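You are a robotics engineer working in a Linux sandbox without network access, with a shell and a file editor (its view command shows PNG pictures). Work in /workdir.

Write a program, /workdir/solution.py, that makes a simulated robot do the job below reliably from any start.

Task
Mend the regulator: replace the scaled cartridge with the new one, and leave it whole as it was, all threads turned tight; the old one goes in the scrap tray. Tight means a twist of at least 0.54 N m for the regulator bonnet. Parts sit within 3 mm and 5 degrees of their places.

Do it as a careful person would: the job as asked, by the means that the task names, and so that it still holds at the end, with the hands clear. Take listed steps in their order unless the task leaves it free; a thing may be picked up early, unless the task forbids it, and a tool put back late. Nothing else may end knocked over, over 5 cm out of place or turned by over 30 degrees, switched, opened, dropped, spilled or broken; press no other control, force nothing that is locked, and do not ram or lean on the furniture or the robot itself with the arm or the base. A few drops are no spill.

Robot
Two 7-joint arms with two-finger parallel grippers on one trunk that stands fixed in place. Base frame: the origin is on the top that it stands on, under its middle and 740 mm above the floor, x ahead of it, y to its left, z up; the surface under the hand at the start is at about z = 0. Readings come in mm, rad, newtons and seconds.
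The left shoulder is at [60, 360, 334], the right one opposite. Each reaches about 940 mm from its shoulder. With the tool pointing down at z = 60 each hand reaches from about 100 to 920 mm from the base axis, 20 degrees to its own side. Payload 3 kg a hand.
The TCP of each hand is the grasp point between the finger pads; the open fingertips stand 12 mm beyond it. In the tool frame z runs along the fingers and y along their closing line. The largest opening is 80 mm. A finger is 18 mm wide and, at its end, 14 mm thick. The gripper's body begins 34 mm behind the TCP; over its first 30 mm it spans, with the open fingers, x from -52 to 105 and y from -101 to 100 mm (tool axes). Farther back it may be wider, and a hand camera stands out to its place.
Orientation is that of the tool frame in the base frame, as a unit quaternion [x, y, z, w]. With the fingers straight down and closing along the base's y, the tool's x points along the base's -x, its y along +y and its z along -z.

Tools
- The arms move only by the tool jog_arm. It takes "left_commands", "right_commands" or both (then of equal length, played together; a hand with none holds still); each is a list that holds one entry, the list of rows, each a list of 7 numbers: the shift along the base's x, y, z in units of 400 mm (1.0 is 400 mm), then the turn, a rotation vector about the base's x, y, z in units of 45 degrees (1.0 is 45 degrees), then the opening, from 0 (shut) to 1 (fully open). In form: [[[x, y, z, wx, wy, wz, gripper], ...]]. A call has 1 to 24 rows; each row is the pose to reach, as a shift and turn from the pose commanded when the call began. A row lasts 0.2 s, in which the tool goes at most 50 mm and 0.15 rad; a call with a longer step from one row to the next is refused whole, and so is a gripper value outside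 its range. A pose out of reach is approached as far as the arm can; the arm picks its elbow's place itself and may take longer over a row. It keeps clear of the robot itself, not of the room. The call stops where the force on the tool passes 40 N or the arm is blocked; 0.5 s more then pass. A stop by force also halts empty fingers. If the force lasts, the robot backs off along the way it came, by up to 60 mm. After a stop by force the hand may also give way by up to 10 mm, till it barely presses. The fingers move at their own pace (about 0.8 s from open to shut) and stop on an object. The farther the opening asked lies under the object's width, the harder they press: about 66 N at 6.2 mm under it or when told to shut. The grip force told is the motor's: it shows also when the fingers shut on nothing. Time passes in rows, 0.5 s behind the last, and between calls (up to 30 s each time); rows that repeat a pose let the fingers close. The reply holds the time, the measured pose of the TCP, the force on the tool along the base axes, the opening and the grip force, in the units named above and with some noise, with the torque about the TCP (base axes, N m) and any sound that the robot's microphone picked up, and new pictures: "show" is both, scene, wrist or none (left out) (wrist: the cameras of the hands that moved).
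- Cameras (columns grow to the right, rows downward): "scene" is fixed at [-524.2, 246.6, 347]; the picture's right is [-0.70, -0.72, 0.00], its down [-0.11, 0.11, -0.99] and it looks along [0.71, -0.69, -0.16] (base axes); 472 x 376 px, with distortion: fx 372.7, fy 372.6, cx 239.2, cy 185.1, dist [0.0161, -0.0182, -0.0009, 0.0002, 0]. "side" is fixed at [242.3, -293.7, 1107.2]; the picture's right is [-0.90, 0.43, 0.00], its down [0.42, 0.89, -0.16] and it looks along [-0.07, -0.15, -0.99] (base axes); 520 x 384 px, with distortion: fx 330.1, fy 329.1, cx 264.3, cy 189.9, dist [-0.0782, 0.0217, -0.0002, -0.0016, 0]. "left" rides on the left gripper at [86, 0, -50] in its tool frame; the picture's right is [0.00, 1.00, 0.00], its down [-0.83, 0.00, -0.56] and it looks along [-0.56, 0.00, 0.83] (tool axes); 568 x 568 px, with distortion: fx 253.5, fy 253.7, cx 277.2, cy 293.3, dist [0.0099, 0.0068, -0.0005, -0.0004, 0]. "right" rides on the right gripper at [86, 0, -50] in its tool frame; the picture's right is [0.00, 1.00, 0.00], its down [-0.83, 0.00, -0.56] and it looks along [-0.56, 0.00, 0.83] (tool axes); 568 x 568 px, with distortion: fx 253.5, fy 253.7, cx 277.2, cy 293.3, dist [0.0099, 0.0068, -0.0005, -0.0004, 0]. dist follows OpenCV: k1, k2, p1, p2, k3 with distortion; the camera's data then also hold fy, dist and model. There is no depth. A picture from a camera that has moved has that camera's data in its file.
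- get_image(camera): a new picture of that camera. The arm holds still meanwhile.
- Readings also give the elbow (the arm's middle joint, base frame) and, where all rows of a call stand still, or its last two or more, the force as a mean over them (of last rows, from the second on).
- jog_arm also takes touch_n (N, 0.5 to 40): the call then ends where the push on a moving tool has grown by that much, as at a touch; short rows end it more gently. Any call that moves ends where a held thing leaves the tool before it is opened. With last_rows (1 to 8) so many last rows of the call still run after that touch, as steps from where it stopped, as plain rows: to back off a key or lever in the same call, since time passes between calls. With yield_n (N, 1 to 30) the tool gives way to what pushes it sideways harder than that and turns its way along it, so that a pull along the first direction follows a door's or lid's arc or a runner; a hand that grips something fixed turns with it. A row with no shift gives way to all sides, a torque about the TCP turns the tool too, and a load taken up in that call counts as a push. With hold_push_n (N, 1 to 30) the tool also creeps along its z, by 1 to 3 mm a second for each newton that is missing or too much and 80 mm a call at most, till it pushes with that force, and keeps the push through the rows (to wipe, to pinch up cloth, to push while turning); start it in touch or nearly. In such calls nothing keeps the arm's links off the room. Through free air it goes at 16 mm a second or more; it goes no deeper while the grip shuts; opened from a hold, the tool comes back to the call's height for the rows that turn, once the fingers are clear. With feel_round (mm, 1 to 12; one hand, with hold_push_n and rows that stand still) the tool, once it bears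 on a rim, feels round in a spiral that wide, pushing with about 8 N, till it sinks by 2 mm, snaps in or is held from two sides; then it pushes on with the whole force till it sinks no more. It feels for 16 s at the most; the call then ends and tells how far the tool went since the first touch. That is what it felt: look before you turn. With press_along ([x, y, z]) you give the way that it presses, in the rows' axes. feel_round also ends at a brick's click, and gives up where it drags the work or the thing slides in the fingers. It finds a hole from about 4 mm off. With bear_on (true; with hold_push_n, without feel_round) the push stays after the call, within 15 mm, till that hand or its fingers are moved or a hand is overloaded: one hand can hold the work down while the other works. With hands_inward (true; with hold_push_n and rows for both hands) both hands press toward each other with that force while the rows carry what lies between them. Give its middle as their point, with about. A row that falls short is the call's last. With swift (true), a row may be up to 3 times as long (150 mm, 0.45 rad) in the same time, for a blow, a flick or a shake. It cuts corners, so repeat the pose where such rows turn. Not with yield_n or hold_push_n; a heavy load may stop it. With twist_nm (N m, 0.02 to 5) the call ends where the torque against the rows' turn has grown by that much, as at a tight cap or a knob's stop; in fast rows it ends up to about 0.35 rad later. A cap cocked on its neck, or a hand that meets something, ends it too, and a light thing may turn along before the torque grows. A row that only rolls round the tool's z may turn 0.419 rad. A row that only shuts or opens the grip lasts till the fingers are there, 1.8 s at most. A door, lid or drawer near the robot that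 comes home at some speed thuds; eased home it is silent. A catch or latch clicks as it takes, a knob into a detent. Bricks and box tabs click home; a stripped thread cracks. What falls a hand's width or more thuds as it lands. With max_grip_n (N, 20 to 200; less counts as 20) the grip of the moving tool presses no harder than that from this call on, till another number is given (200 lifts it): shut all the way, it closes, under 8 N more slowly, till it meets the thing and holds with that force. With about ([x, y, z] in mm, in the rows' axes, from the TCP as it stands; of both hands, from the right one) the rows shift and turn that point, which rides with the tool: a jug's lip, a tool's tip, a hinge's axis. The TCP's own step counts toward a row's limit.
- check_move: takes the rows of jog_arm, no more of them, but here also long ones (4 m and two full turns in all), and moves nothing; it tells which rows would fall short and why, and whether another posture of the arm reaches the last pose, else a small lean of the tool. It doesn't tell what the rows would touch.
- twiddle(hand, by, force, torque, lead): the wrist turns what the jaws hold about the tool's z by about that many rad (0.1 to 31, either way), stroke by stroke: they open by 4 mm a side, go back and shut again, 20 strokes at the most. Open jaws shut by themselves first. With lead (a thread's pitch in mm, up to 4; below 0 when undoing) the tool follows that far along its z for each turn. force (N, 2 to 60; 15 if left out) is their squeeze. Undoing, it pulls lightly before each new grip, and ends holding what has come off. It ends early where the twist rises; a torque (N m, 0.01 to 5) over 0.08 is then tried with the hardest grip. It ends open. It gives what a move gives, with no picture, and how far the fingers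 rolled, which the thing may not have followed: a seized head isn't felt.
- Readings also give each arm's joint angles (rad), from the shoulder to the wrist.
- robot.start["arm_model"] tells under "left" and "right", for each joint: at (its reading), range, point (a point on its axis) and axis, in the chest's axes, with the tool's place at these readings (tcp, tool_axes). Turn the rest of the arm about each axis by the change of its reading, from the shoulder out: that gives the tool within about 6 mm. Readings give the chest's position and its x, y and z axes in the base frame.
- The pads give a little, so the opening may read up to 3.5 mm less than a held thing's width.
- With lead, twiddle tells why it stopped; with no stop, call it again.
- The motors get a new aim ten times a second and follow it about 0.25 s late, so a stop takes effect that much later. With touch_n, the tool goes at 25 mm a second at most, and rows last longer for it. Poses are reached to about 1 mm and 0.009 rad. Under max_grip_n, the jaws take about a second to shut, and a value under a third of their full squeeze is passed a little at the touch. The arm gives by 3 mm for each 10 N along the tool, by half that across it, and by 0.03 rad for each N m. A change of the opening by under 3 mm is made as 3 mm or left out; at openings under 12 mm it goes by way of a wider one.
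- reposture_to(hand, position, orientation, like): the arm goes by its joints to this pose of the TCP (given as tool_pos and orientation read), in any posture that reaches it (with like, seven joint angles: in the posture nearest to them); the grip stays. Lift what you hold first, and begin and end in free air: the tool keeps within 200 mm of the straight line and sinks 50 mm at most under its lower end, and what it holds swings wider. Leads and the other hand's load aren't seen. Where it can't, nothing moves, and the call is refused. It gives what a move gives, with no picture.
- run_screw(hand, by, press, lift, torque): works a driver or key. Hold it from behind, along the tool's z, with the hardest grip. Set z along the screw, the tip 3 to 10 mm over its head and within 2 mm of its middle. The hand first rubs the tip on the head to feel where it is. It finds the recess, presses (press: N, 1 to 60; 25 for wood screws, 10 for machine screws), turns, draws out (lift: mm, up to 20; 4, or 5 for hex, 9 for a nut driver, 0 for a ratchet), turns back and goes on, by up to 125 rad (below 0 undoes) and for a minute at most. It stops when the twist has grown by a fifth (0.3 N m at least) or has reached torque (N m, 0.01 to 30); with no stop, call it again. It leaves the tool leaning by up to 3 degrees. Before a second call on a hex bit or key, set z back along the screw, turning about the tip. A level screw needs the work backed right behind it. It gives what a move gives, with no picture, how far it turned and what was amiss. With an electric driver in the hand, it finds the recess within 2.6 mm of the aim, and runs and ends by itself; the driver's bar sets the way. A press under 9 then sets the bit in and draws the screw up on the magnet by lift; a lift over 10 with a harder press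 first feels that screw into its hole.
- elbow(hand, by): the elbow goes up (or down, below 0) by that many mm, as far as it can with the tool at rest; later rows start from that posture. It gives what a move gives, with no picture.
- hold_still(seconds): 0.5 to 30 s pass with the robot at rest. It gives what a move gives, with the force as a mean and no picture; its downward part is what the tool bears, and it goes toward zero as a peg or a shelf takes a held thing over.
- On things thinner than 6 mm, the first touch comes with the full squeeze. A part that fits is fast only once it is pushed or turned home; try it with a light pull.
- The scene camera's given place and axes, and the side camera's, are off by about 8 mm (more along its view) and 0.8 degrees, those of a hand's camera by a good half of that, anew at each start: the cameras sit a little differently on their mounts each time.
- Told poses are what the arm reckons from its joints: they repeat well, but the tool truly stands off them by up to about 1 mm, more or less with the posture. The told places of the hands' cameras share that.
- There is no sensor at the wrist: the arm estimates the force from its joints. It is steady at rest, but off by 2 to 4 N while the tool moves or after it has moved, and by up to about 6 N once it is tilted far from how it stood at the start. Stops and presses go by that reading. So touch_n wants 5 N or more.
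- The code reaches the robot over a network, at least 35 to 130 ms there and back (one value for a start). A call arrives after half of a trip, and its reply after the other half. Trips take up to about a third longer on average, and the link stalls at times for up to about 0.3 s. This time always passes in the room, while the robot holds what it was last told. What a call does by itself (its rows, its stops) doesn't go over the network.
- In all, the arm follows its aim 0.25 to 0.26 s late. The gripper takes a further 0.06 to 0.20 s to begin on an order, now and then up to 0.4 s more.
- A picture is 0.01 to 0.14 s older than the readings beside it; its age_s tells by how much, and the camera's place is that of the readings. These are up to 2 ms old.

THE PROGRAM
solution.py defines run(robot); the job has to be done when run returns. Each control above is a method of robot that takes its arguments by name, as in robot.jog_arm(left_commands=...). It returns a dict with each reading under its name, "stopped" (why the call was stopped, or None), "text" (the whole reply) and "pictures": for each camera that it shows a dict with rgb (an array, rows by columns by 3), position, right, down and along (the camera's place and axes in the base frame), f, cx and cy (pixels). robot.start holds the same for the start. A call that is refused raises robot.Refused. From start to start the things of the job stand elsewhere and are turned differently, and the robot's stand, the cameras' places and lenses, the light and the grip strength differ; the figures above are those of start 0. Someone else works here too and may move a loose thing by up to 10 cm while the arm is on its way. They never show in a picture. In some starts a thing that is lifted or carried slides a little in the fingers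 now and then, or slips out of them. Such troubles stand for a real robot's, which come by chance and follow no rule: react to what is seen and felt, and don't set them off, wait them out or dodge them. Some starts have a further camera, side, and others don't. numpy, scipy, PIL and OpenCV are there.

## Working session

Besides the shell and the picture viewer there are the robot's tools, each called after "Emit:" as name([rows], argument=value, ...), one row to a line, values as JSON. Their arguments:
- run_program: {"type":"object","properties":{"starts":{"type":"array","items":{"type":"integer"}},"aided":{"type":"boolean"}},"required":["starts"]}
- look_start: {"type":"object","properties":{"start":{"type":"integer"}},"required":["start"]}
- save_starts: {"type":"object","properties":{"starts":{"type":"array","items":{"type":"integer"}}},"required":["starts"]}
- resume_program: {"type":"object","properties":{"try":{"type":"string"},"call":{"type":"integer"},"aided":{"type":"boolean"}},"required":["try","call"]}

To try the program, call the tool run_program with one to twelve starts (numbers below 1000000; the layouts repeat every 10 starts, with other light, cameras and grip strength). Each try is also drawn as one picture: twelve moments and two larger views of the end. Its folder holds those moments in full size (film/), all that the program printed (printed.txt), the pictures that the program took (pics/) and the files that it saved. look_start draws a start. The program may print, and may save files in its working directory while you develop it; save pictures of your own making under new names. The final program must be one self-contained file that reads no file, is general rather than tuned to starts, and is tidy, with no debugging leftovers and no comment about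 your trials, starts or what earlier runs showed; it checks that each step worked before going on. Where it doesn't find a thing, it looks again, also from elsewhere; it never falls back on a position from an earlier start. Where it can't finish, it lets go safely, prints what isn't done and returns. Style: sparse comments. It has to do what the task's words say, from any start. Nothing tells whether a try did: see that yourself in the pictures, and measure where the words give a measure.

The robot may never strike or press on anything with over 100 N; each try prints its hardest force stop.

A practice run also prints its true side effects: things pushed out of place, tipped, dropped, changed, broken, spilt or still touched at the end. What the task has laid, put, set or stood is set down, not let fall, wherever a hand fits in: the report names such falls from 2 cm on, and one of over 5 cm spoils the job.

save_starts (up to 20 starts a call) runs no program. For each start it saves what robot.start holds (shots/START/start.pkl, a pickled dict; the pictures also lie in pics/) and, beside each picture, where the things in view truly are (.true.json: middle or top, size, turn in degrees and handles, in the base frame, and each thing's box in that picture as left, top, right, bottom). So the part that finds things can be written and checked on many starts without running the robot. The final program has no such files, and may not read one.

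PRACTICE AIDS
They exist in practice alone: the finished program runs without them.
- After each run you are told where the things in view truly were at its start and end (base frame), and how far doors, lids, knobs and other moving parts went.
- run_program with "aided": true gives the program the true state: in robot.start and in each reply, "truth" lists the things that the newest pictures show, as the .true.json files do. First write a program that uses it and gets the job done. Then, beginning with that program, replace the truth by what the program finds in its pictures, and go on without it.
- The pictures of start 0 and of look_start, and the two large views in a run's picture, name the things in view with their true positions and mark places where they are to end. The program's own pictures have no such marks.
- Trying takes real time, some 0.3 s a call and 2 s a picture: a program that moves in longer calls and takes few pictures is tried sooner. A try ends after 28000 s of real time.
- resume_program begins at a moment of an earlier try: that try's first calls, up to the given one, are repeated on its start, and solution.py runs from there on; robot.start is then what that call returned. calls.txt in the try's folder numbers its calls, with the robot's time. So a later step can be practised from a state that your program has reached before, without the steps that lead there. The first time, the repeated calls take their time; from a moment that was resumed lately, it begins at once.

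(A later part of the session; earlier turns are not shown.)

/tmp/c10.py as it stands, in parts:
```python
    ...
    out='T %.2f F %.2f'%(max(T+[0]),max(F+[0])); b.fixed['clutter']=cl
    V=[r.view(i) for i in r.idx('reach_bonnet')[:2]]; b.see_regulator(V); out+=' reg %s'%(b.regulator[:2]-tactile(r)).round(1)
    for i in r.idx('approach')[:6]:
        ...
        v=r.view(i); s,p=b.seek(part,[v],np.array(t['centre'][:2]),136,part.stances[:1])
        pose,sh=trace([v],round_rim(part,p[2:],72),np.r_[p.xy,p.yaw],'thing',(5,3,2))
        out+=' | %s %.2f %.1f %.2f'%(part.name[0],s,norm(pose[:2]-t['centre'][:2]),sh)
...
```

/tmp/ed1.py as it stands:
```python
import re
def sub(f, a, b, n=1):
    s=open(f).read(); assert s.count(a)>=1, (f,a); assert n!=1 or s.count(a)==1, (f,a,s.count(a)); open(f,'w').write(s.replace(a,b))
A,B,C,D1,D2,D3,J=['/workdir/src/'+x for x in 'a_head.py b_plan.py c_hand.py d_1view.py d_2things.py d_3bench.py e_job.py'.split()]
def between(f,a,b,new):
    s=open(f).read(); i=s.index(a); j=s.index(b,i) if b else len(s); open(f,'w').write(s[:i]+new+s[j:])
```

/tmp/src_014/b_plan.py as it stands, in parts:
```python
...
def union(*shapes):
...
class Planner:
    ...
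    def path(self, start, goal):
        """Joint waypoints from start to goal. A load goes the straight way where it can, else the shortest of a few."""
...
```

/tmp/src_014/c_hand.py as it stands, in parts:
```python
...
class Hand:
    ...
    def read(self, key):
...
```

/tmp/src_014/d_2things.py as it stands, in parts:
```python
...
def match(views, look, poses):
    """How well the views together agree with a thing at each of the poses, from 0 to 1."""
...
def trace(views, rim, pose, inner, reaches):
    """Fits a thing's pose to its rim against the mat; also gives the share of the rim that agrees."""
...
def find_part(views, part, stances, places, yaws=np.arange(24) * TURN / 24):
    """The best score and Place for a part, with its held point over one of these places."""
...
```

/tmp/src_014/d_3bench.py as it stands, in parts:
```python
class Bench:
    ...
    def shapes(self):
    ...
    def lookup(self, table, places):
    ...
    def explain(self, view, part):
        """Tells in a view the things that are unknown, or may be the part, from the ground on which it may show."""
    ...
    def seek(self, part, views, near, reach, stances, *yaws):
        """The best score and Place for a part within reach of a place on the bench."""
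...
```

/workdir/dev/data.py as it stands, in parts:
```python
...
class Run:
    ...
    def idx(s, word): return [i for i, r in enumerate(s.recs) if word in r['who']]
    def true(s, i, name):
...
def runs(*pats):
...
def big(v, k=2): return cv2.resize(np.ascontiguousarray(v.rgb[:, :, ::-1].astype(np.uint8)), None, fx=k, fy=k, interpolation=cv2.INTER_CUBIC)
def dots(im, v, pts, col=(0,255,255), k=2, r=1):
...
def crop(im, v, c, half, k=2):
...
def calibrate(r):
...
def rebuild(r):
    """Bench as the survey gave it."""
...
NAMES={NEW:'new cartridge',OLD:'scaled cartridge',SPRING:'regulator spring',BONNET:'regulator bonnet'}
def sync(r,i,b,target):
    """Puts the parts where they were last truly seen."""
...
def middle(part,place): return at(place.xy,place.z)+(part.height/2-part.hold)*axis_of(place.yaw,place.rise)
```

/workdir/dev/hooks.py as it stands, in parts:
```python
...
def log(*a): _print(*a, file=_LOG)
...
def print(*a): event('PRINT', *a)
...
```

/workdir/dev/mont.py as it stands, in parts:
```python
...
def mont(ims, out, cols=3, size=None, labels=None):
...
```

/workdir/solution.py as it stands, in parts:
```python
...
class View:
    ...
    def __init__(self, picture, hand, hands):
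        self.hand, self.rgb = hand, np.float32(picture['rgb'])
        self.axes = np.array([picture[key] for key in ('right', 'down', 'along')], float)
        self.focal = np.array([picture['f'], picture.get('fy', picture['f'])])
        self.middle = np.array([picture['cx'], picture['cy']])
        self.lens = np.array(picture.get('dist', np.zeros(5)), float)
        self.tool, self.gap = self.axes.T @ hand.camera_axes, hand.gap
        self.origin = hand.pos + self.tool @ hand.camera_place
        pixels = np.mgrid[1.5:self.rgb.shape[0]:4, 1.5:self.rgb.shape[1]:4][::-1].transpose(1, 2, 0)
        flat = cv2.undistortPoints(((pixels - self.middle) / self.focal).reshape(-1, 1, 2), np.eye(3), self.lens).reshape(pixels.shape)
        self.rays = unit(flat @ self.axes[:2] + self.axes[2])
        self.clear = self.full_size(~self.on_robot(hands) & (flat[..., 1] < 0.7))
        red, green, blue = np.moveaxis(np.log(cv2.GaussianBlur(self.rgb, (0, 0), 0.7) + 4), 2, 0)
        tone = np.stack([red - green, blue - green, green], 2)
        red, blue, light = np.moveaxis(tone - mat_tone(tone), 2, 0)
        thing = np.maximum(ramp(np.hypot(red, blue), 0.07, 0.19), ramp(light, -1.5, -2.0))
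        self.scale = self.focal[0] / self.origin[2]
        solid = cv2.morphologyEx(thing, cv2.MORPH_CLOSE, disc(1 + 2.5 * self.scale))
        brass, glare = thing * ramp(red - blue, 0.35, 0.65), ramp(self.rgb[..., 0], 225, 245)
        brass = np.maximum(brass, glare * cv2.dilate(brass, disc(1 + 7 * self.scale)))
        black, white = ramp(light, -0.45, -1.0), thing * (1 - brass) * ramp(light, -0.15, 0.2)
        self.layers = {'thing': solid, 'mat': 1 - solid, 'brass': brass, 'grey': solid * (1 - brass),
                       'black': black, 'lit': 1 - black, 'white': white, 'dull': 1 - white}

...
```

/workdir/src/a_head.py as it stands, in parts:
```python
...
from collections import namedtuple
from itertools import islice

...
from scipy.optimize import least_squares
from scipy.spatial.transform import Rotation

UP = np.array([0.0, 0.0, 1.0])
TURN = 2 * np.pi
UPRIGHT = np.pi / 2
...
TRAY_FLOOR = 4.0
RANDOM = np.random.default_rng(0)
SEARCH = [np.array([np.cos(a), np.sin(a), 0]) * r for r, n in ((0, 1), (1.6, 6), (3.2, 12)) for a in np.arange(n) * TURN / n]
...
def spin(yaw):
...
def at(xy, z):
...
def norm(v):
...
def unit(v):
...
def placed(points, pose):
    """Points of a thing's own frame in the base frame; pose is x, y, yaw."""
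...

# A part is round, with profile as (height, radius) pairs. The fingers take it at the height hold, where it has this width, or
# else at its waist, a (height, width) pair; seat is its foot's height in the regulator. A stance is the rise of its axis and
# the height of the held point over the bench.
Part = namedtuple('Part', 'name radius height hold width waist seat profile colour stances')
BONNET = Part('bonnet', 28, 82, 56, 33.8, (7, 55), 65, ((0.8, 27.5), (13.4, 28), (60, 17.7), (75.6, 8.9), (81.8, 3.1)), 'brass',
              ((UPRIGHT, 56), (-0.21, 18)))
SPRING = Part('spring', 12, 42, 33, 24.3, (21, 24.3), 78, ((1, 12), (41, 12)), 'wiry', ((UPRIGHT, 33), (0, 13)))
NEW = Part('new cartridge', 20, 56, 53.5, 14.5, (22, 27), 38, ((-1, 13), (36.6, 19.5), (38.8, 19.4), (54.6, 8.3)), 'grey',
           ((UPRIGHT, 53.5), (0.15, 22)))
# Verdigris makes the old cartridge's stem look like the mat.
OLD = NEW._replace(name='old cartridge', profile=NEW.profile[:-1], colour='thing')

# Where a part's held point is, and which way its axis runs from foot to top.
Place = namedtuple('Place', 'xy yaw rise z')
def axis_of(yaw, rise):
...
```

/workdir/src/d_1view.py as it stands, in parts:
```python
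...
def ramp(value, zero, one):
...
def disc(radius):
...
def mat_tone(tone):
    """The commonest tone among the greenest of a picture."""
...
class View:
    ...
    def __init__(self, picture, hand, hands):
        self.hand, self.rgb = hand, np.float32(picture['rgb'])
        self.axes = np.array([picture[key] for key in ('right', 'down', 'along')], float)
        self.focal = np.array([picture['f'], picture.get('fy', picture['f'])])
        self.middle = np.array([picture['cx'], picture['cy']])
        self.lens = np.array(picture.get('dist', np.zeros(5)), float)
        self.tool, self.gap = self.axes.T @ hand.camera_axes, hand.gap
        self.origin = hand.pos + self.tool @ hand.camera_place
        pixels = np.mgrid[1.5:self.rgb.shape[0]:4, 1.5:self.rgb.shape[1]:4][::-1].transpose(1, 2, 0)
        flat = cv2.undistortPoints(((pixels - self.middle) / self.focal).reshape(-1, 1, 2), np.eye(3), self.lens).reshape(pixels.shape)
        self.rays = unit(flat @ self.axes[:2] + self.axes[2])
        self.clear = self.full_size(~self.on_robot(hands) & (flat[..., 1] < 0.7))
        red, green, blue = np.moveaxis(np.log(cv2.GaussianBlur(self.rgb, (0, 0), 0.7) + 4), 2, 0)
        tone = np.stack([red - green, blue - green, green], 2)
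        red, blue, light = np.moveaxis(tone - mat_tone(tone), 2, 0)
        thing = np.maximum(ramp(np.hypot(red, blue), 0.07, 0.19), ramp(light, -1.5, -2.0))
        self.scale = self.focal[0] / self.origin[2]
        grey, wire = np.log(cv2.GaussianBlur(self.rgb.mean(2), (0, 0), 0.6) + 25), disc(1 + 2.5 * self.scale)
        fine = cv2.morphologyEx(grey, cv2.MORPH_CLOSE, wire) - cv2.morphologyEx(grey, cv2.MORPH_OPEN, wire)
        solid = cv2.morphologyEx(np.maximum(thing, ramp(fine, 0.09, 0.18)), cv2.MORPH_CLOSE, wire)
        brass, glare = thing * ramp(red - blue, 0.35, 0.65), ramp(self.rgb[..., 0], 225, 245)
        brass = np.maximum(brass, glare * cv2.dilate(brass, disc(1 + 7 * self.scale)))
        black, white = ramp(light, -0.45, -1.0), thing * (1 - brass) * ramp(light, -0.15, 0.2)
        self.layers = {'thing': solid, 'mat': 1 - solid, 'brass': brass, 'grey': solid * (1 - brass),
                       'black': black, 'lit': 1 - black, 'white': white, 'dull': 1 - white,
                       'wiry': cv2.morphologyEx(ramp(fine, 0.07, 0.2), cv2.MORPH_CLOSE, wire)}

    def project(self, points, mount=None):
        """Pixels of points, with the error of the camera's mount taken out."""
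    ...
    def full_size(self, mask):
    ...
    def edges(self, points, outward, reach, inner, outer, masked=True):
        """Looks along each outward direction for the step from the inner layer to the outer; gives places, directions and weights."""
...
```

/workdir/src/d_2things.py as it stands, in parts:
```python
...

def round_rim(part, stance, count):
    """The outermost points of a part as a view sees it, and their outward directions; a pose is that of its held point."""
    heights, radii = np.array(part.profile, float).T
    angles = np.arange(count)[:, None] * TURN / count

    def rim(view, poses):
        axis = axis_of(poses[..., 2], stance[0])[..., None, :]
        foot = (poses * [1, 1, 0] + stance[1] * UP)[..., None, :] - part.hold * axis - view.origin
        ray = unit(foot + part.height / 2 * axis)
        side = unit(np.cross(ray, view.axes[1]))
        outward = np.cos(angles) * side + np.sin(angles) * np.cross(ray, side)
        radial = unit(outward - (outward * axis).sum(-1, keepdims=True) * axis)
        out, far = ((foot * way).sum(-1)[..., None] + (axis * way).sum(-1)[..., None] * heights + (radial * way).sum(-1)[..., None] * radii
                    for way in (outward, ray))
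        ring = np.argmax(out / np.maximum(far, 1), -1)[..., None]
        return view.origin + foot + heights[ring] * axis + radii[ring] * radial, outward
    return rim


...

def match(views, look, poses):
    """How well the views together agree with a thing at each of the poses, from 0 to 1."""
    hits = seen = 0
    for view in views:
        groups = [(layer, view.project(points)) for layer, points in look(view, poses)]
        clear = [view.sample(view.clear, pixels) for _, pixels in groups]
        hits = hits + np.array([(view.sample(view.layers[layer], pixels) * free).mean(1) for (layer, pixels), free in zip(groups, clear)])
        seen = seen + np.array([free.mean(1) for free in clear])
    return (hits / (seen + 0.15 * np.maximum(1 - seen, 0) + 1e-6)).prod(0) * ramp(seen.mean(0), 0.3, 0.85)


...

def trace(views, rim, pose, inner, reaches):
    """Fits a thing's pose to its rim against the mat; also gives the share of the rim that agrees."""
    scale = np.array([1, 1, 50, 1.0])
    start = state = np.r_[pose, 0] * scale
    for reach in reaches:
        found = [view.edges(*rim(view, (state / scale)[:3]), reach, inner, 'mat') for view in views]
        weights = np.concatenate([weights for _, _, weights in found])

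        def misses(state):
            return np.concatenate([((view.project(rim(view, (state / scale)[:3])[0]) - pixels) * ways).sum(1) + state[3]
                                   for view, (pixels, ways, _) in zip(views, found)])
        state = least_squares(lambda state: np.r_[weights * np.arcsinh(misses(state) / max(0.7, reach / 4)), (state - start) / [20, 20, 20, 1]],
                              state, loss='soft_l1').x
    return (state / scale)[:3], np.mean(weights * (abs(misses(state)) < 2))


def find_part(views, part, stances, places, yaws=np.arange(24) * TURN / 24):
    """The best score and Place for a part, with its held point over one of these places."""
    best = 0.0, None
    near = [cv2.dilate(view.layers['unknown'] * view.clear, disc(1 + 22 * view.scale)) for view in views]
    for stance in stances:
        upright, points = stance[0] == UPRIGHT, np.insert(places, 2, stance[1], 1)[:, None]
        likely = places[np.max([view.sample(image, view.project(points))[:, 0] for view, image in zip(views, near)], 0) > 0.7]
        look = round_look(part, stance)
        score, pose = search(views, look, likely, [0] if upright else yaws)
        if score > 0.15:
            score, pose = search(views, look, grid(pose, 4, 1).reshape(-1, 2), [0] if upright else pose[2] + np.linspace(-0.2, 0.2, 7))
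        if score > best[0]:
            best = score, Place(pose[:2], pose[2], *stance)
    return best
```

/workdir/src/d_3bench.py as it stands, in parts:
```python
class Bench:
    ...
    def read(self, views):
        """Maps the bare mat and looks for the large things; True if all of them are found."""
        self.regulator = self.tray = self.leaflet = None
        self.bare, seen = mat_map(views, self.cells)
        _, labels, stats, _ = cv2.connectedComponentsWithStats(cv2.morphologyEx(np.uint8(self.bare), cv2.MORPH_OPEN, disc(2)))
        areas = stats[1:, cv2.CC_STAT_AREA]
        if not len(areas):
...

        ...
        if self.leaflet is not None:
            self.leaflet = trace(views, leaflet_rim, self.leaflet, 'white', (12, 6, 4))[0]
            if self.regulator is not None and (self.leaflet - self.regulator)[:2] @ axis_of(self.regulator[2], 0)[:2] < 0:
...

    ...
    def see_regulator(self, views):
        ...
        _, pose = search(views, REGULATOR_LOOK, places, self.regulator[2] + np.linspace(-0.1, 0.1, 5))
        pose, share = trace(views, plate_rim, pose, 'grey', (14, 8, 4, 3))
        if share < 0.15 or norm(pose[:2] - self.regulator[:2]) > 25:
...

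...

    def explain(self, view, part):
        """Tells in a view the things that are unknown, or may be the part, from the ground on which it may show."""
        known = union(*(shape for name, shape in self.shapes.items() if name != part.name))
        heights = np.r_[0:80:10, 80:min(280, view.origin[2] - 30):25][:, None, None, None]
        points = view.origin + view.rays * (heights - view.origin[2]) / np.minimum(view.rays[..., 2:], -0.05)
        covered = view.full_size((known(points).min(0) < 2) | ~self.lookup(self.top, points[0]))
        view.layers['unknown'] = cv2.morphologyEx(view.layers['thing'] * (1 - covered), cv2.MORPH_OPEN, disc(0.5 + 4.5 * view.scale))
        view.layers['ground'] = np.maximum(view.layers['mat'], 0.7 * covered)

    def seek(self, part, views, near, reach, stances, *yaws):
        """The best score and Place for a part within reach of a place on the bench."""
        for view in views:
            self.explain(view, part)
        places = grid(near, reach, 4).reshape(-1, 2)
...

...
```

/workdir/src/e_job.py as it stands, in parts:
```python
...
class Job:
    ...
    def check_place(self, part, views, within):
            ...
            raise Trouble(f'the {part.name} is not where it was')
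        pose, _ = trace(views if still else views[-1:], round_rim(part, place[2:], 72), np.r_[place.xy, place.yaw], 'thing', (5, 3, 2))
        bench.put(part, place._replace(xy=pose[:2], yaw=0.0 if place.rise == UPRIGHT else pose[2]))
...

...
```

View /workdir/view/a.png

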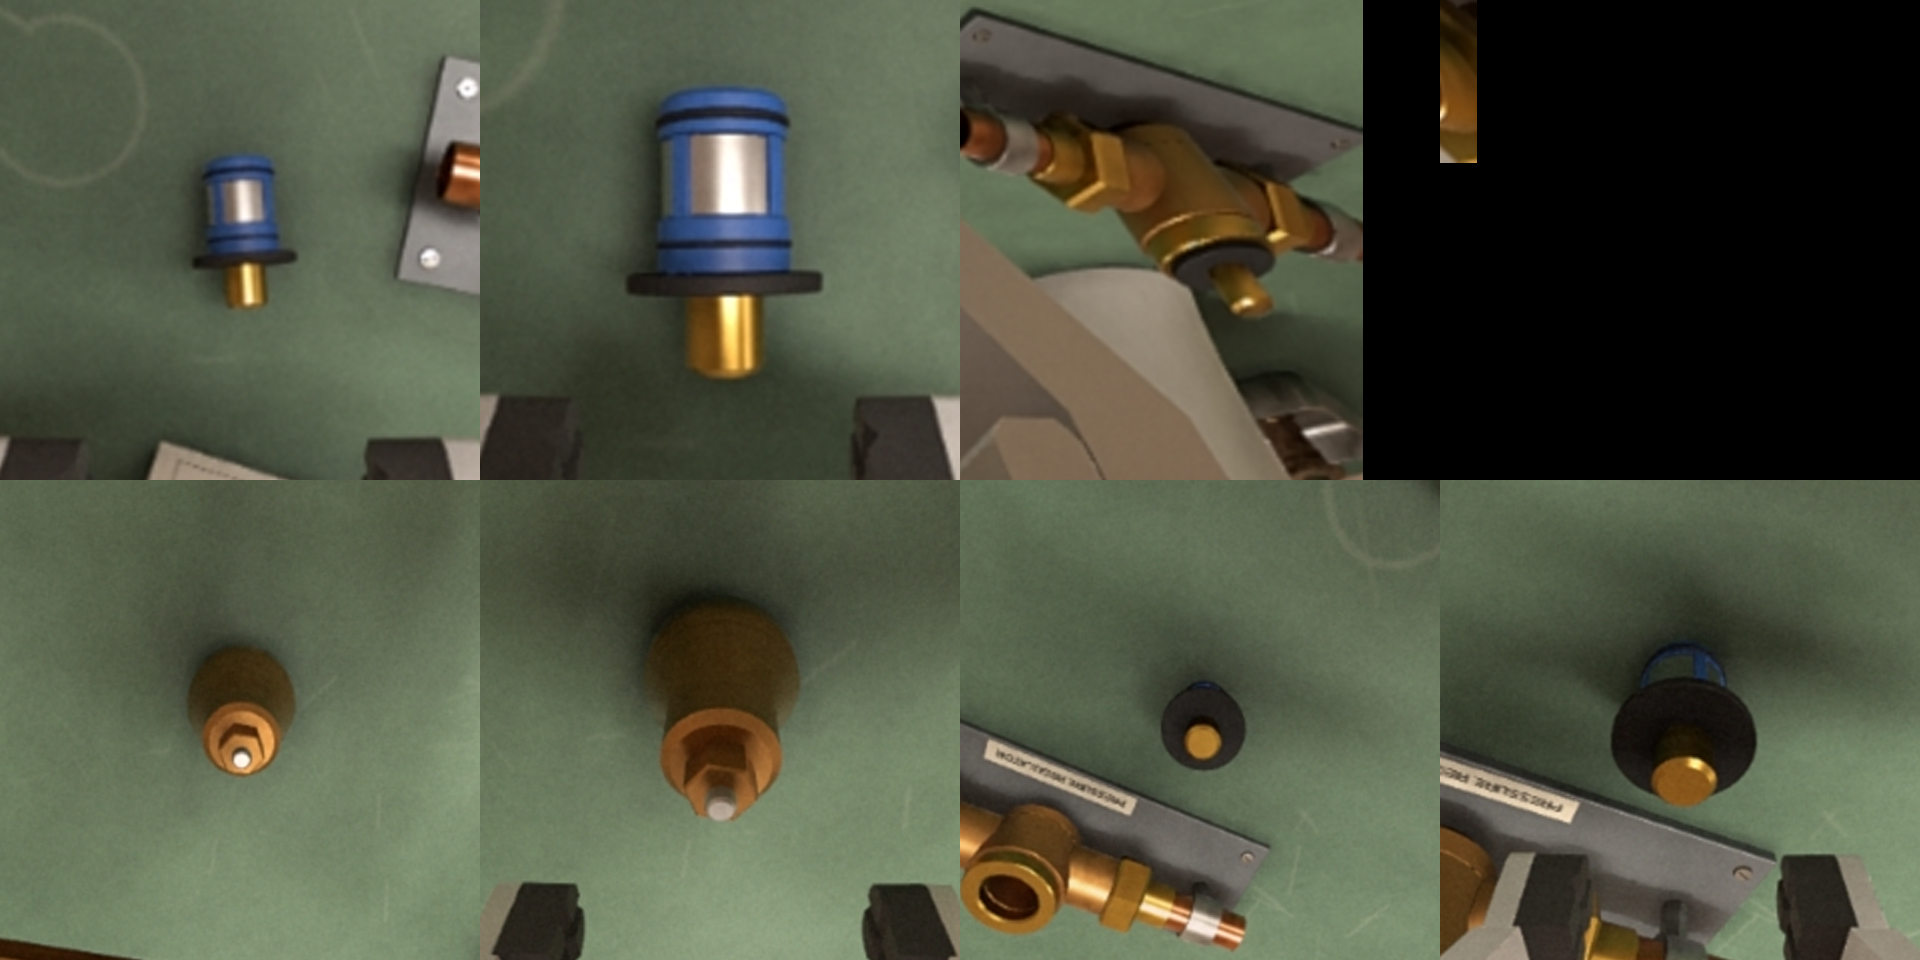

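```bash
cd /workdir; python3 - <<'E'
exec(open('/tmp/ed1.py').read())
between(A,"# A part is round, with profile","# Where a part's held point","""# A part is round, with profile as (height, radius) pairs. The fingers take it at the height hold, where it has this width, or
# else at one of its waists, (height, width) pairs; seat is its foot's height in the regulator. A stance is the rise of its axis
# and the height of the held point over the bench.
Part = namedtuple('Part', 'name radius height hold width waists seat profile colour stances')
BONNET = Part('bonnet', 28, 82, 56, 33.8, ((7, 55), (48, 33.8)), 65,
              ((0, 27.5), (13, 27.5), (36, 17), (60, 17), (60, 9.5), (75, 9.5), (75, 3), (82, 3)), 'brass', ((UPRIGHT, 56), (-0.21, 18)))
SPRING = Part('spring', 12, 42, 33, 24.3, ((21, 24.3), (9, 24.3), (33, 24.3)), 78, ((0, 12), (42, 12)), 'wiry', ((UPRIGHT, 33), (0, 12.5)))
NEW = Part('new cartridge', 20, 56, 53.5, 14.5, ((22, 27), (9, 27)), 38,
           ((0, 13.4), (36, 13.4), (36, 19.7), (39.5, 19.7), (39.5, 7.2), (56, 7.2)), 'grey', ((UPRIGHT, 53.5), (0.17, 22.5)))
# Verdigris makes the old cartridge's stem look like the mat.
OLD = NEW._replace(name='old cartridge', profile=NEW.profile[:4], colour='thing')

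""")
sub(A,"from itertools import islice","from functools import lru_cache\nfrom itertools import islice")
sub(A,"from scipy.spatial.transform","from scipy.spatial import cKDTree\nfrom scipy.spatial.transform")
between(D2,"def round_rim(","def match(",'''@lru_cache(None)
def silhouettes(profile):
    """Points spread evenly over a round part's outline, and their outward directions, for each angle between its axis (x) and
    the line of sight (which lies in the plane of x and y)."""
    rings = np.vstack([np.linspace(a, b, int(2 * norm(np.subtract(a, b))) + 2) for a, b in zip(profile, profile[1:])])
    surface = rings[:, None, :1] * [1, 0, 0] + rings[:, None, 1:] * axis_of(np.arange(120) * TURN / 120, 0)[:, [2, 0, 1]]
    points, outward = [], []
    for angle in np.arange(0, np.pi + 0.01, SIGHT_STEP):
        plane = np.array([[np.sin(angle), -np.cos(angle), 0], [0, 0, 1]])
        flat, shade = 5 * (surface @ plane.T + 35), np.zeros((360, 640), np.uint8)
        for ring in np.int32(np.round(flat)):
            cv2.fillConvexPoly(shade, ring, 1)
        shade = cv2.morphologyEx(shade, cv2.MORPH_CLOSE, disc(3))
        contour = max(cv2.findContours(shade, cv2.RETR_EXTERNAL, cv2.CHAIN_APPROX_NONE)[0], key=len)[:, 0]
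        picks = np.arange(72) * len(contour) // 72
        points.append(surface.reshape(-1, 3)[cKDTree(flat.reshape(-1, 2)).query(contour[picks])[1]])
        outward.append(unit((np.roll(contour, -8, 0) - np.roll(contour, 8, 0))[picks] @ [[0, 1.0], [-1, 0]]) @ plane)
    return np.array(points), np.array(outward)


def round_rim(part, stance, stride=1):
    """A part's outline as a view sees it, and its outward directions; a pose is that of its held point."""
    points, outward = (table[:, ::stride] for table in silhouettes(part.profile))

    def rim(view, poses):
        axis = axis_of(poses[..., 2], stance[0])
        foot = poses * [1, 1, 0] + stance[1] * UP - part.hold * axis
        sight = unit(foot + part.height / 2 * axis - view.origin)
        across = unit(np.cross(sight, axis) + 1e-6 * view.axes[0])
        frame = np.stack([axis, np.cross(axis, across), across], -2)
        angle = np.round(np.arccos(np.clip((sight * axis).sum(-1), -1, 1)) / SIGHT_STEP).astype(int)
        return foot[..., None, :] + points[angle] @ frame, outward[angle] @ frame
    return rim


def round_look(part, stance):
    rim = round_rim(part, stance, 4)

    def look(view, poses):
        points, outward = rim(view, poses)
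        core = (points[:, ::3] + 2 * points.mean(1, keepdims=True)) / 3
        groups = [('unknown', np.hstack([points - 3 * outward, core])), (part.colour, points - 4 * outward), ('ground', points + 4 * outward)]
        if part is NEW:
            groups.append(('brass', (poses * [1, 1, 0] + stance[1] * UP)[:, None] + 3 * outward[:, ::5]))
        return groups
    return look


''')
between(D2,"def trace(","def find_part(",'''def trace(views, rim, pose, layers, reaches):
    """Fits a thing's pose to the step between two layers at its rim; also gives the share of the rim that agrees."""
    scale = np.array([1, 1, 50, 1.0])
    start = state = np.r_[pose, 0] * scale
    for reach in reaches:
        pose = (state / scale)[:3]
        rims = [rim(view, pose) for view in views]
        own = [(points - at(pose, 0)) @ spin(pose[2]) for points, _ in rims]
        found = [view.edges(*seen, reach, *layers) for view, seen in zip(views, rims)]
        weights = np.concatenate([weights for _, _, weights in found])

        def misses(state):
            return np.concatenate([((view.project(placed(points, state / scale)) - pixels) * ways).sum(1) + state[3]
                                   for view, points, (pixels, ways, _) in zip(views, own, found)])
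        state = least_squares(lambda state: np.r_[weights * np.arcsinh(misses(state) / max(0.7, reach / 4)), (state - start) / [20, 20, 20, 1]],
                              state, loss='soft_l1').x
    return (state / scale)[:3], np.mean(weights * (abs(misses(state)) < 2))


''')
sub(A,"RANDOM = np","SIGHT_STEP = np.pi / 18\nRANDOM = np")
sub(D3,"self.leaflet, 'white', (12","self.leaflet, ('white', 'mat'), (12")
sub(D3,"pose, 'grey', (14","pose, ('grey', 'mat'), (14")
between(D3,"    def explain(","    def seek(",'''    def explain(self, view, part):
        """Tells in a view the things that are unknown, or may be the part, from the ground on which it may show."""
        known = union(*(shape for name, shape in self.shapes.items() if name != part.name))
        heights = np.r_[0:80:10, 80:min(280, view.origin[2] - 30):25][:, None, None, None]
        points = view.origin + view.rays * (heights - view.origin[2]) / np.minimum(view.rays[..., 2:], -0.05)
        met = (known(points) < 2) | ~self.lookup(self.top, points[0])
        covered, hidden = view.full_size(met.any(0)), view.full_size(met[4:].any(0))
        body, ground = (view.layers[name] for name in contrast(part))
        unknown = body * (1 - (hidden if part is SPRING else covered))
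        view.layers['unknown'] = cv2.morphologyEx(unknown, cv2.MORPH_OPEN, disc(0.5 + 4.5 * view.scale))
        view.layers['ground'] = np.maximum(ground, 0.7 * (hidden if part is SPRING else covered))

''')
sub(D2,"@lru_cache(None)",'''def contrast(part):
    """The layers inside and outside a part's outline."""
    return ('wiry', 'smooth') if part is SPRING else ('thing', 'mat')


@lru_cache(None)''')
sub(D1,"""'dull': 1 - white,
                       'wiry': cv2.morphologyEx(ramp(fine, 0.07, 0.2), cv2.MORPH_CLOSE, wire)}""","""'dull': 1 - white}""")
sub(D1,"self.layers = {'thing': solid, 'mat': 1 - solid, ","wiry = cv2.morphologyEx(ramp(fine, 0.07, 0.2), cv2.MORPH_CLOSE, wire)\n        self.layers = {'thing': solid, 'mat': 1 - solid, 'wiry': wiry, 'smooth': 1 - wiry, ")
sub(J,"round_rim(part, place[2:], 72), np.r_[place.xy, place.yaw], 'thing',","round_rim(part, place[2:]), np.r_[place.xy, place.yaw], contrast(part),")
E
sed -i "s/round_rim(part,p\[2:\],72),np.r_\[p.xy,p.yaw\],'thing'/round_rim(part,p[2:]),np.r_[p.xy,p.yaw],contrast(part)/; s/-tactile(r))/-r.reg[:2])/" /tmp/c10.py
cat > /tmp/v5.py <<'E'
import sys; sys.path.insert(0,'/workdir/dev')
from data import *
ims=[]
def show(r,b,i,part,k,stances=None):
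    t=r.true(i,NAMES[part]); v=r.view(i)
    if not t: return
    sync(r,i,b,part); t0=time.time()
    s,p=b.seek(part,[v],np.array(t['centre'][:2]),60,stances or part.stances)
    pose,sh=trace([v],round_rim(part,p[2:]),np.r_[p.xy,p.yaw],contrast(part),(5,3,2)); print(part.name,s,sh,middle(part,p._replace(xy=pose[:2],yaw=pose[2])),t['centre'],time.time()-t0)
    a=big(v,k); P,N=round_rim(part,p[2:])(v,pose); dots(a,v,P,k=k); dots(a,v,(P+4*N)[::4],(0,0,255),k=k); ims.append(crop(a,v,t['centre'],200,k))
r=Run('/workdir/runs/014_start59',30); b=rebuild(r)
for i in r.idx('approach')[:4]: show(r,b,i,NEW,3)
r=Run('/workdir/runs/014_start51',30); b=rebuild(r)
for i in r.idx('approach')[-2:]: show(r,b,i,BONNET,3)
r=Run('/workdir/runs/014_start25',30); b=rebuild(r)
for i in r.idx('find')[3:6]: show(r,b,i,BONNET,6,BONNET.stances[:1])
for i in r.idx('find')[3:6]: show(r,b,i,SPRING,6)
mont(ims,'view/a.png',4)
E
python3 /tmp/v5.py
```

```text
new cartridge 0.9478853 0.9027778 [ 265.79 -399.18   28.  ] [266.0, -399.0, 28.0] 0.9481759071350098
new cartridge 0.680211 0.7787166 [ 265.98 -399.01   28.  ] [266.0, -399.0, 28.0] 0.6318750381469727
new cartridge 0.6136305 0.86493903 [ 285.75 -394.75   18.19] [289.0, -394.0, 18.0] 1.2185912132263184
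new cartridge 0.5823049 0.7638164 [ 287.43 -394.7    18.19] [289.0, -394.0, 18.0] 0.8614060878753662
bonnet 0.8921644 0.9651477 [351.35 250.55  41.  ] [352.0, 248.0, 41.0] 1.0782108306884766
bonnet 0.815985 0.7982972 [351.63 249.74  41.  ] [352.0, 248.0, 41.0] 0.6709153652191162
bonnet 0.9748392 1.0 [240.56 -72.68  41.  ] [240.0, -73.0, 41.0] 0.5951592922210693
bonnet 0.8943495 1.0 [241.77 -75.17  41.  ] [240.0, -73.0, 41.0] 0.5516502857208252
bonnet 0.95674556 0.9994263 [240.56 -72.19  41.  ] [240.0, -73.0, 41.0] 0.5521578788757324
spring 0.90504986 1.0 [198.96  91.35  12.5 ] [198.0, 92.0, 13.0] 0.8925094604492188
spring 0.51720834 0.92477334 [199.25  90.22  12.5 ] [198.0, 92.0, 13.0] 0.6643195152282715
spring 0.9228934 1.0 [199.1   86.61  21.  ] [198.0, 92.0, 13.0] 0.6569101810455322
```

View /workdir/view/a.png

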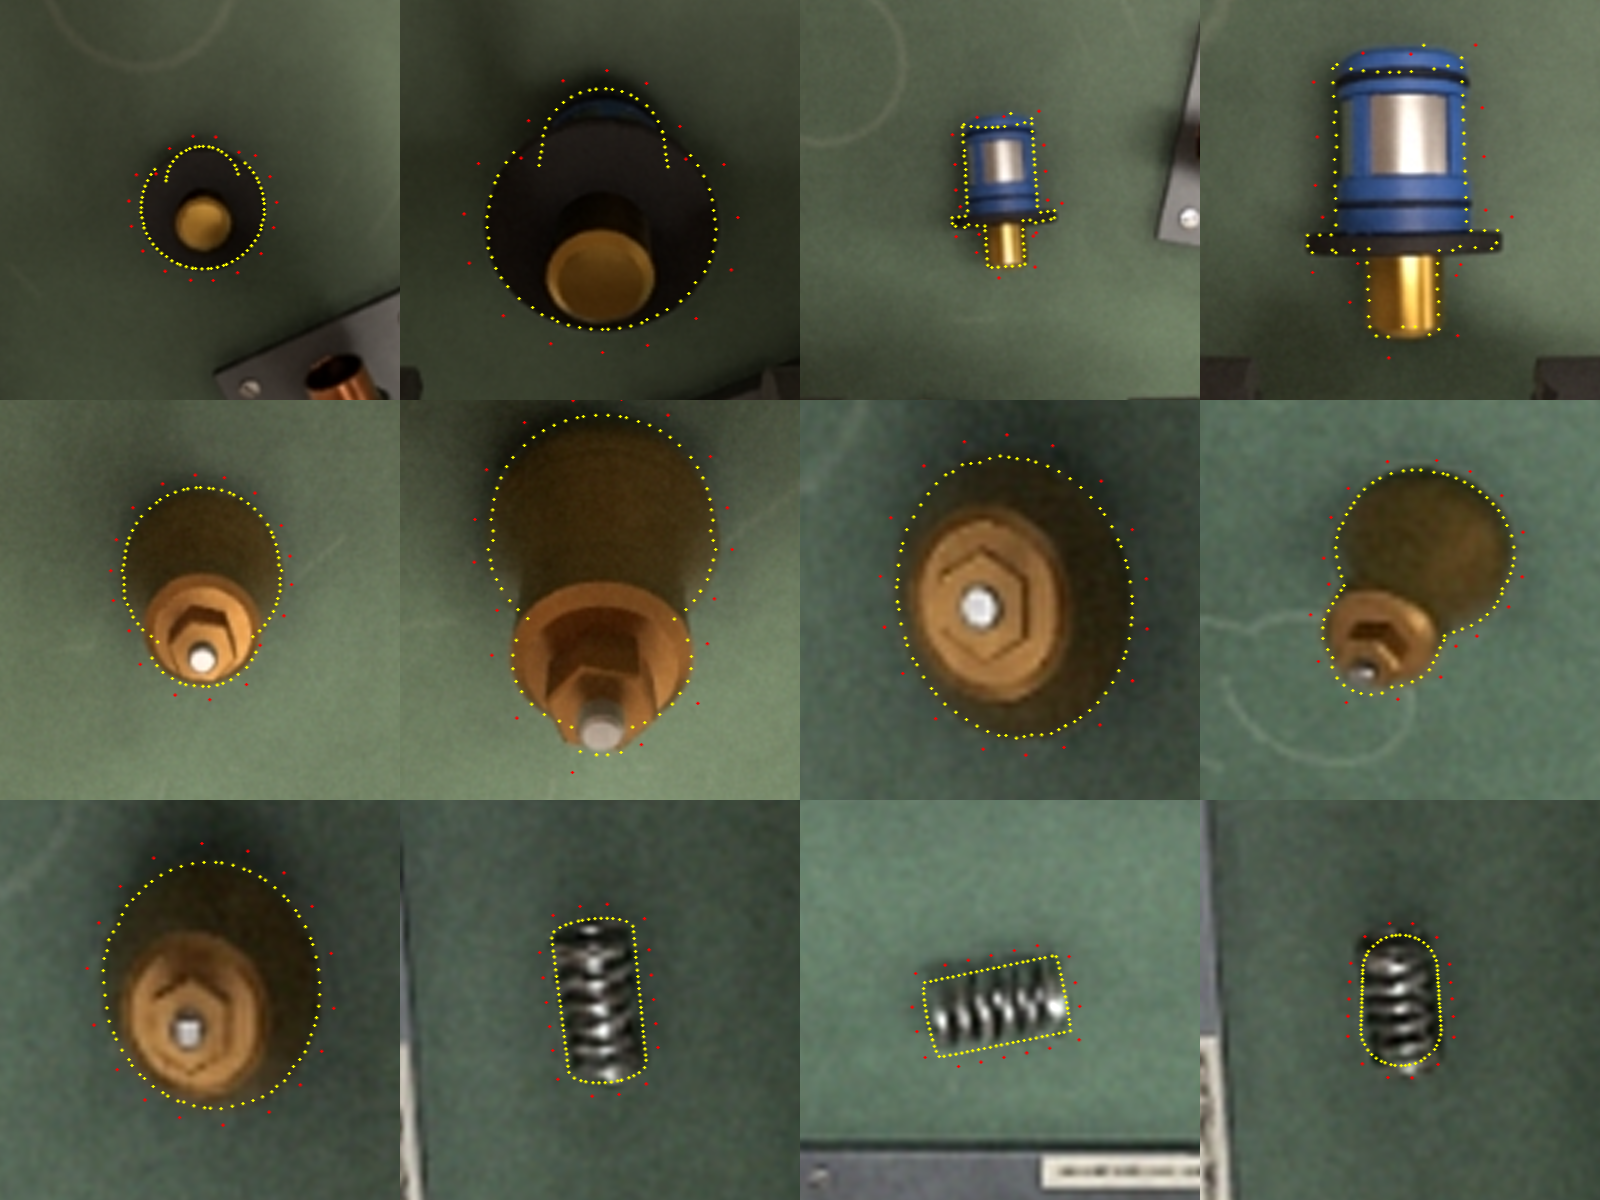

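```bash
cd /workdir; python3 - <<'E'
exec(open('/tmp/ed1.py').read())
between(D2,"@lru_cache(None)","def round_look(",'''@lru_cache(None)
def silhouettes(part, distance):
    """Points spread evenly over a part's outline, and their outward directions, for each angle between its axis (x) and the line
    of sight (in the plane of x and y); they are counted from its middle."""
    rings = np.vstack([np.linspace(a, b, int(2 * norm(np.subtract(a, b))) + 2) for a, b in zip(part.profile, part.profile[1:])])
    surface = (rings[:, None, :1] - part.height / 2) * [1, 0, 0] + rings[:, None, 1:] * axis_of(np.arange(120) * TURN / 120, 0)[:, [2, 0, 1]]
    points, outward = [], []
    for angle in np.arange(0, np.pi + 0.01, SIGHT_STEP):
        plane, shade = np.array([axis_of(angle - UPRIGHT, 0), UP]), np.zeros((400, 600), np.uint8)
        flat = 5 * surface @ plane.T / (1 + surface @ axis_of(angle, 0) / distance)[..., None] + (300, 200)
        for ring in np.int32(np.round(flat)):
            cv2.fillConvexPoly(shade, ring, 1)
        shade = cv2.morphologyEx(shade, cv2.MORPH_CLOSE, disc(3))
        contour = max(cv2.findContours(shade, cv2.RETR_EXTERNAL, cv2.CHAIN_APPROX_NONE)[0], key=len)[:, 0]
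        picks = np.arange(72) * len(contour) // 72
        points.append(surface.reshape(-1, 3)[cKDTree(flat.reshape(-1, 2)).query(contour[picks])[1]])
        outward.append(unit((np.roll(contour, -8, 0) - np.roll(contour, 8, 0))[picks] @ [[0, 1.0], [-1, 0]]) @ plane)
    return np.array(points), np.array(outward)


def round_rim(part, stance, stride=1):
    """A part's outline as a view sees it, and its outward directions; a pose is that of its held point."""
    def rim(view, poses):
        axis = axis_of(poses[..., 2], stance[0])
        middle = poses * [1, 1, 0] + stance[1] * UP + (part.height / 2 - part.hold) * axis
        sight = middle - view.origin
        points, outward = silhouettes(part, min((125, 220, 450), key=lambda distance: abs(np.log(distance / norm(sight).mean()))))
        across = unit(np.cross(sight, axis) + 1e-6 * view.axes[0])
        frame = np.stack([axis, np.cross(axis, across), across], -2)
        angle = np.round(np.arccos(np.clip((unit(sight) * axis).sum(-1), -1, 1)) / SIGHT_STEP).astype(int)
        return middle[..., None, :] + points[angle, ::stride] @ frame, outward[angle, ::stride] @ frame
    return rim


''')
E
python3 /tmp/v5.py; (python3 /tmp/c9.py > /tmp/c9.txt 2>&1 &); python3 /tmp/c10.py '014*'; cat /tmp/c9.txt
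```

```text
new cartridge 0.980767 0.9861111 [ 265.84 -399.17   28.  ] [266.0, -399.0, 28.0] 1.1108365058898926
new cartridge 0.6871024 0.81770086 [ 265.76 -398.95   28.  ] [266.0, -399.0, 28.0] 0.8958001136779785
new cartridge 0.6635467 0.96835095 [ 286.16 -394.63   18.19] [289.0, -394.0, 18.0] 0.9010741710662842
new cartridge 0.7311947 0.87701106 [ 287.77 -394.54   18.19] [289.0, -394.0, 18.0] 0.6840343475341797
bonnet 0.950592 1.0 [351.35 250.46  41.  ] [352.0, 248.0, 41.0] 1.106449842453003
bonnet 0.8305484 0.9093432 [351.87 249.18  41.  ] [352.0, 248.0, 41.0] 0.9167463779449463
bonnet 0.983297 1.0 [240.58 -72.71  41.  ] [240.0, -73.0, 41.0] 0.9249522686004639
bonnet 0.87324756 1.0 [241.74 -75.07  41.  ] [240.0, -73.0, 41.0] 0.5798583030700684
bonnet 0.9403642 0.9984932 [240.52 -72.21  41.  ] [240.0, -73.0, 41.0] 0.592904806137085
spring 0.8992239 1.0 [198.94  91.46  12.5 ] [198.0, 92.0, 13.0] 0.9149496555328369
spring 0.52457666 0.9377083 [199.21  90.11  12.5 ] [198.0, 92.0, 13.0] 0.8930716514587402
spring 0.94788694 1.0 [199.01  86.59  21.  ] [198.0, 92.0, 13.0] 0.786461353302002
25 T 0.83 F 0.19 reg [0.3 1.2] | n 1.00 2.2 1.00 | n 0.46 0.4 0.42 | s 0.99 2.5 0.94 | s 0.90 1.3 0.78
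40 T 0.90 F 0.09 reg [ 0.3 -1. ] | n 0.99 2.3 1.00 | n 0.74 1.2 0.93 | s 0.98 1.0 0.98 | s 1.00 1.1 0.96 | b 0.94 1.1 1.00 | b 0.92 0.2 0.96
43 T 0.63 F 0.21 reg [0.9 0. ] | n 0.97 1.1 1.00 | n 0.70 1.2 0.89 | s 0.79 0.8 0.91 | s 1.00 1.4 0.80
48 T 0.91 F 0.00 reg [-0.9 -0.3] | n 0.85 1.2 0.86 | n 0.47 0.5 0.41 | s 0.72 1.5 0.88 | s 0.84 2.7 0.52 | b 0.89 1.1 1.00 | b 0.81 0.6 0.87
50 T 1.00 F 0.07 reg [-0.5  0.4] | n 0.94 1.4 0.94 | n 0.76 1.0 0.86 | s 0.79 1.0 0.85 | s 0.99 0.4 0.91 | b 0.92 1.5 1.00 | b 0.92 2.0 0.83
51 T 0.76 F 0.24 reg [-0.   1.6] | n 1.00 1.1 1.00 | n 0.61 0.8 0.74 | s 0.72 1.6 0.77 | s 0.99 1.0 0.78 | b 0.95 2.5 1.00 | b 0.83 1.2 0.91
52 T 0.72 F 0.16 reg [ 0.6 -0.2] | n 0.85 0.3 0.91 | n 0.65 0.4 0.80 | s 0.71 1.2 0.75 | s 0.92 2.8 0.73 | b 0.89 1.2 0.96 | b 0.86 1.0 0.87
54 T 0.90 F 0.00 reg [-0.9  0.1] | n 0.84 0.9 0.85 | n 0.48 0.6 0.66
55 T 0.77 F 0.21 reg [-0.3  0.8] | n 1.00 0.9 1.00 | n 0.48 0.4 0.47 | s 0.77 1.6 0.73 | s 0.91 1.4 0.76 | b 0.90 0.9 1.00 | b 0.88 1.3 1.00
56 T 0.84 F 0.00 reg [0.5 0.3] | n 0.93 1.2 0.97 | n 0.52 0.7 0.54 | s 0.90 1.7 0.90 | s 1.00 2.5 0.93 | b 0.92 0.5 1.00 | b 0.80 0.2 0.83
57 T 0.76 F 0.01 reg [-0.8  1.4] | n 1.00 1.5 1.00 | n 0.84 0.3 0.89 | s 0.54 0.2 0.65 | s 0.95 1.1 0.75 | b 0.89 2.1 1.00 | b 0.87 1.5 0.93
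59 T 0.77 F 0.17 reg [-0.8  0.5] | n 0.98 0.2 0.99 | n 0.69 0.2 0.82 | s 0.60 0.8 0.76 | s 1.00 0.8 0.97
014_start43 [463. 218.  13.]
   0.92 U 6 | 0.90 U 5 | 0.68 L180 1 | 0.76 L273 401 | 0.92 L0 1 | 0.73 L0 4 | 0.59 L3 3 | 0.86 U 5 | 0.85 L183 1 | 0.64 L180 2 | 0.74 L3 1 | 0.91 L0 1
   0.91 U 5 | 0.76 L0 1 | 0.58 L180 1 | 0.68 L180 1 | 0.75 L0 1 | 0.54 L180 1 | 0.63 L0 2 | 0.77 L176 1 | 0.72 L183 1 | 0.65 L3 1 | 0.81 L3 0
014_start25 [198.  92.  13.]
   0.47 L93 4 | 0.75 L93 0 | 0.85 L97 1 | 0.90 L97 1 | 0.52 L101 2 | 0.95 U 5 | 0.95 U 5 | 0.52 L273 93 | 0.90 U 3 | 0.66 L101 2 | 0.42 L97 3 | 0.95 L277 0
   0.56 L270 2 | 0.77 L97 1 | 0.87 L97 1 | 0.69 L277 2 | 0.66 L277 2 | 0.86 L281 0 | 0.72 L97 1 | 0.72 L97 1 | 0.74 L97 1 | 0.48 L101 2 | 0.63 L277 2
014_start54 [ 412. -417.   18.]
   0.39 L183 3 | 0.46 L187 2 | 0.51 L183 2 | 0.47 L187 3 | 0.47 L183 2 | 0.51 L183 2 | 0.47 L187 1 | 0.50 L187 2 | 0.51 L176 3 | 0.46 L187 1 | 0.46 L187 2 | 0.54 L180 2
   0.38 L183 2 | 0.47 L187 3 | 0.48 L183 2 | 0.46 L183 2 | 0.48 L183 3 | 0.47 L187 3 | 0.48 L187 1 | 0.49 L187 3 | 0.47 L187 3 | 0.46 L187 2 | 0.47 L183 2
014_start59 [ 289. -394.   18.]
   0.49 L0 5 | 0.68 L14 7 | 0.57 L3 6
   0.44 L14 5 | 0.44 L11 5
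013_start43 [453.  75.  18.]
   0.77 L11 2 | 0.60 L14 1 | 0.56 L213 8 | 0.68 L11 1 | 0.61 L217 7 | 0.62 L221 6 | 0.56 L90 386
   0.67 L14 1 | 0.54 L217 8 | 0.53 L11 1 | 0.56 L11 2 | 0.59 L217 7 | 0.54 L217 7
```

```bash
cd /workdir; cat > /tmp/v6.py <<'E'
import sys; sys.path.insert(0,'/workdir/dev')
from data import *
ims=[]; ms=[]
def show(r,b,i,part,k,stances=None):
    t=r.true(i,NAMES[part]); v=r.view(i)
    if not t: return
    sync(r,i,b,part); t0=time.time()
    s,p=b.seek(part,[v],np.array(t['centre'][:2]),800,stances or part.stances); pose=np.r_[p.xy,p.yaw]; c=middle(part,p)
    a=big(v,k); P,N=round_rim(part,p[2:])(v,pose); dots(a,v,P,k=k); ims.append(crop(a,v,c,150,k))
    im=cv2.resize(np.uint8(np.dstack([v.layers['unknown'],v.layers['unknown'],v.layers[contrast(part)[0]]])*255),None,fx=k,fy=k,interpolation=cv2.INTER_NEAREST); ms.append(crop(im,v,c,150,k))
r=Run('/workdir/runs/013_start43',30); b=rebuild(r)
for j in (0,2,4,6): show(r,b,r.idx('find')[j],OLD,5)
r=Run('/workdir/runs/014_start43',30); b=rebuild(r); show(r,b,r.idx('find')[3],SPRING,5)
r=Run('/workdir/runs/014_start25',30); b=rebuild(r); show(r,b,r.idx('find')[7],SPRING,5)
mont(ims+ms,'view/a.png',6)
E
python3 /tmp/v6.py
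cat > /tmp/c11.py <<'E'
import sys; sys.path.insert(0,'/workdir/dev')
from data import *
E={}
for r in runs('014*','013*'):
    calibrate(r); I=[i for i in r.idx('approach') if 'fit_new' not in r.recs[i]['who'] and 'screw' not in r.recs[i]['who'] and r.true(i,'spring') and r.true(i,'spring')['tilt']<10 and norm(np.array(r.true(i,'spring')['centre'][:2])-r.recs[i]['read'][r.recs[i]['cam']+'_tool_pos'][:2])<8][-2:]
    if len(I)<2 or 'scrap' in r.recs[I[0]]['who']: continue
    V=[r.view(i) for i in I]; c=np.array(r.true(I[1],'spring')['centre'][:2])
    for name,(lo,hi,k,mix) in dict(a=(.07,.2,0,0),b=(.07,.2,1,0),c=(.1,.2,1,0),d=(.07,.2,0,1),e=(.07,.2,1,1),f=(.07,.2,.5,0)).items():
        for v in V:
            grey, wire = np.log(cv2.GaussianBlur(v.rgb.mean(2), (0, 0), 0.6) + 25), disc(1 + 2.5 * v.scale)
            fine = (cv2.morphologyEx(grey, cv2.MORPH_CLOSE, wire) - cv2.morphologyEx(grey, cv2.MORPH_OPEN, wire))/(1+k*(v.scale-.55))
            w=cv2.morphologyEx(ramp(fine,lo,hi), cv2.MORPH_CLOSE, wire)
            if mix:
                red, green, blue = np.moveaxis(np.log(cv2.GaussianBlur(v.rgb, (0, 0), 0.7) + 4), 2, 0); tone = np.stack([red - green, blue - green, green], 2)
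                red, blue, light = np.moveaxis(tone - mat_tone(tone), 2, 0)
                w=w*cv2.morphologyEx(np.maximum(ramp(np.hypot(red, blue), 0.07, 0.19), ramp(light, -1.5, -2.0)),cv2.MORPH_CLOSE,wire)
            v.layers['wiry']=w; v.layers['smooth']=1-w
        pose,sh=trace(V,round_rim(SPRING,(UPRIGHT,33)),np.r_[c+[1.5,-1.5],0],contrast(SPRING),(5,3,2)); E.setdefault(name,[]).append((norm(pose[:2]-c),sh))
for k,e in E.items(): e=np.array(e); print(k,e.mean(0),e[:,0].round(1))
E
python3 /tmp/c11.py
```

```text
a [1.36 0.79] [2.  1.2 0.9 2.4 0.2 0.6 2.3 1.5 2.1 1.  0.7 0.8 1.4 2.2 1.6 1.1 1.2 1.3 1.7 2.2 1.5 0. ]
b [0.95 0.7 ] [2.  0.2 0.7 1.8 1.6 1.4 1.  0.8 1.6 1.4 0.5 0.7 0.9 1.5 1.  1.  0.7 0.2 0.7 0.3 0.8 0.3]
c [0.95 0.66] [1.8 0.1 0.6 1.7 2.  1.4 0.9 0.5 1.1 1.5 0.7 0.7 0.7 1.2 1.  1.  0.9 0.5 1.  0.3 0.8 0.3]
d [0.91 0.86] [1.5 0.6 0.6 2.3 0.8 1.  1.3 0.6 1.5 0.8 0.4 0.5 0.7 1.7 0.9 0.5 0.8 0.6 0.9 1.1 0.7 0.1]
e [0.89 0.71] [1.5 0.2 0.6 1.7 1.7 1.4 0.9 0.6 1.1 1.3 0.6 0.7 0.7 1.4 0.9 1.  0.8 0.3 1.  0.4 0.6 0.3]
f [0.99 0.77] [1.8 0.8 0.8 2.  0.6 0.8 1.2 0.8 1.9 1.3 0.3 0.3 1.  1.8 1.2 0.8 1.1 0.5 1.  0.6 0.9 0.3]
```

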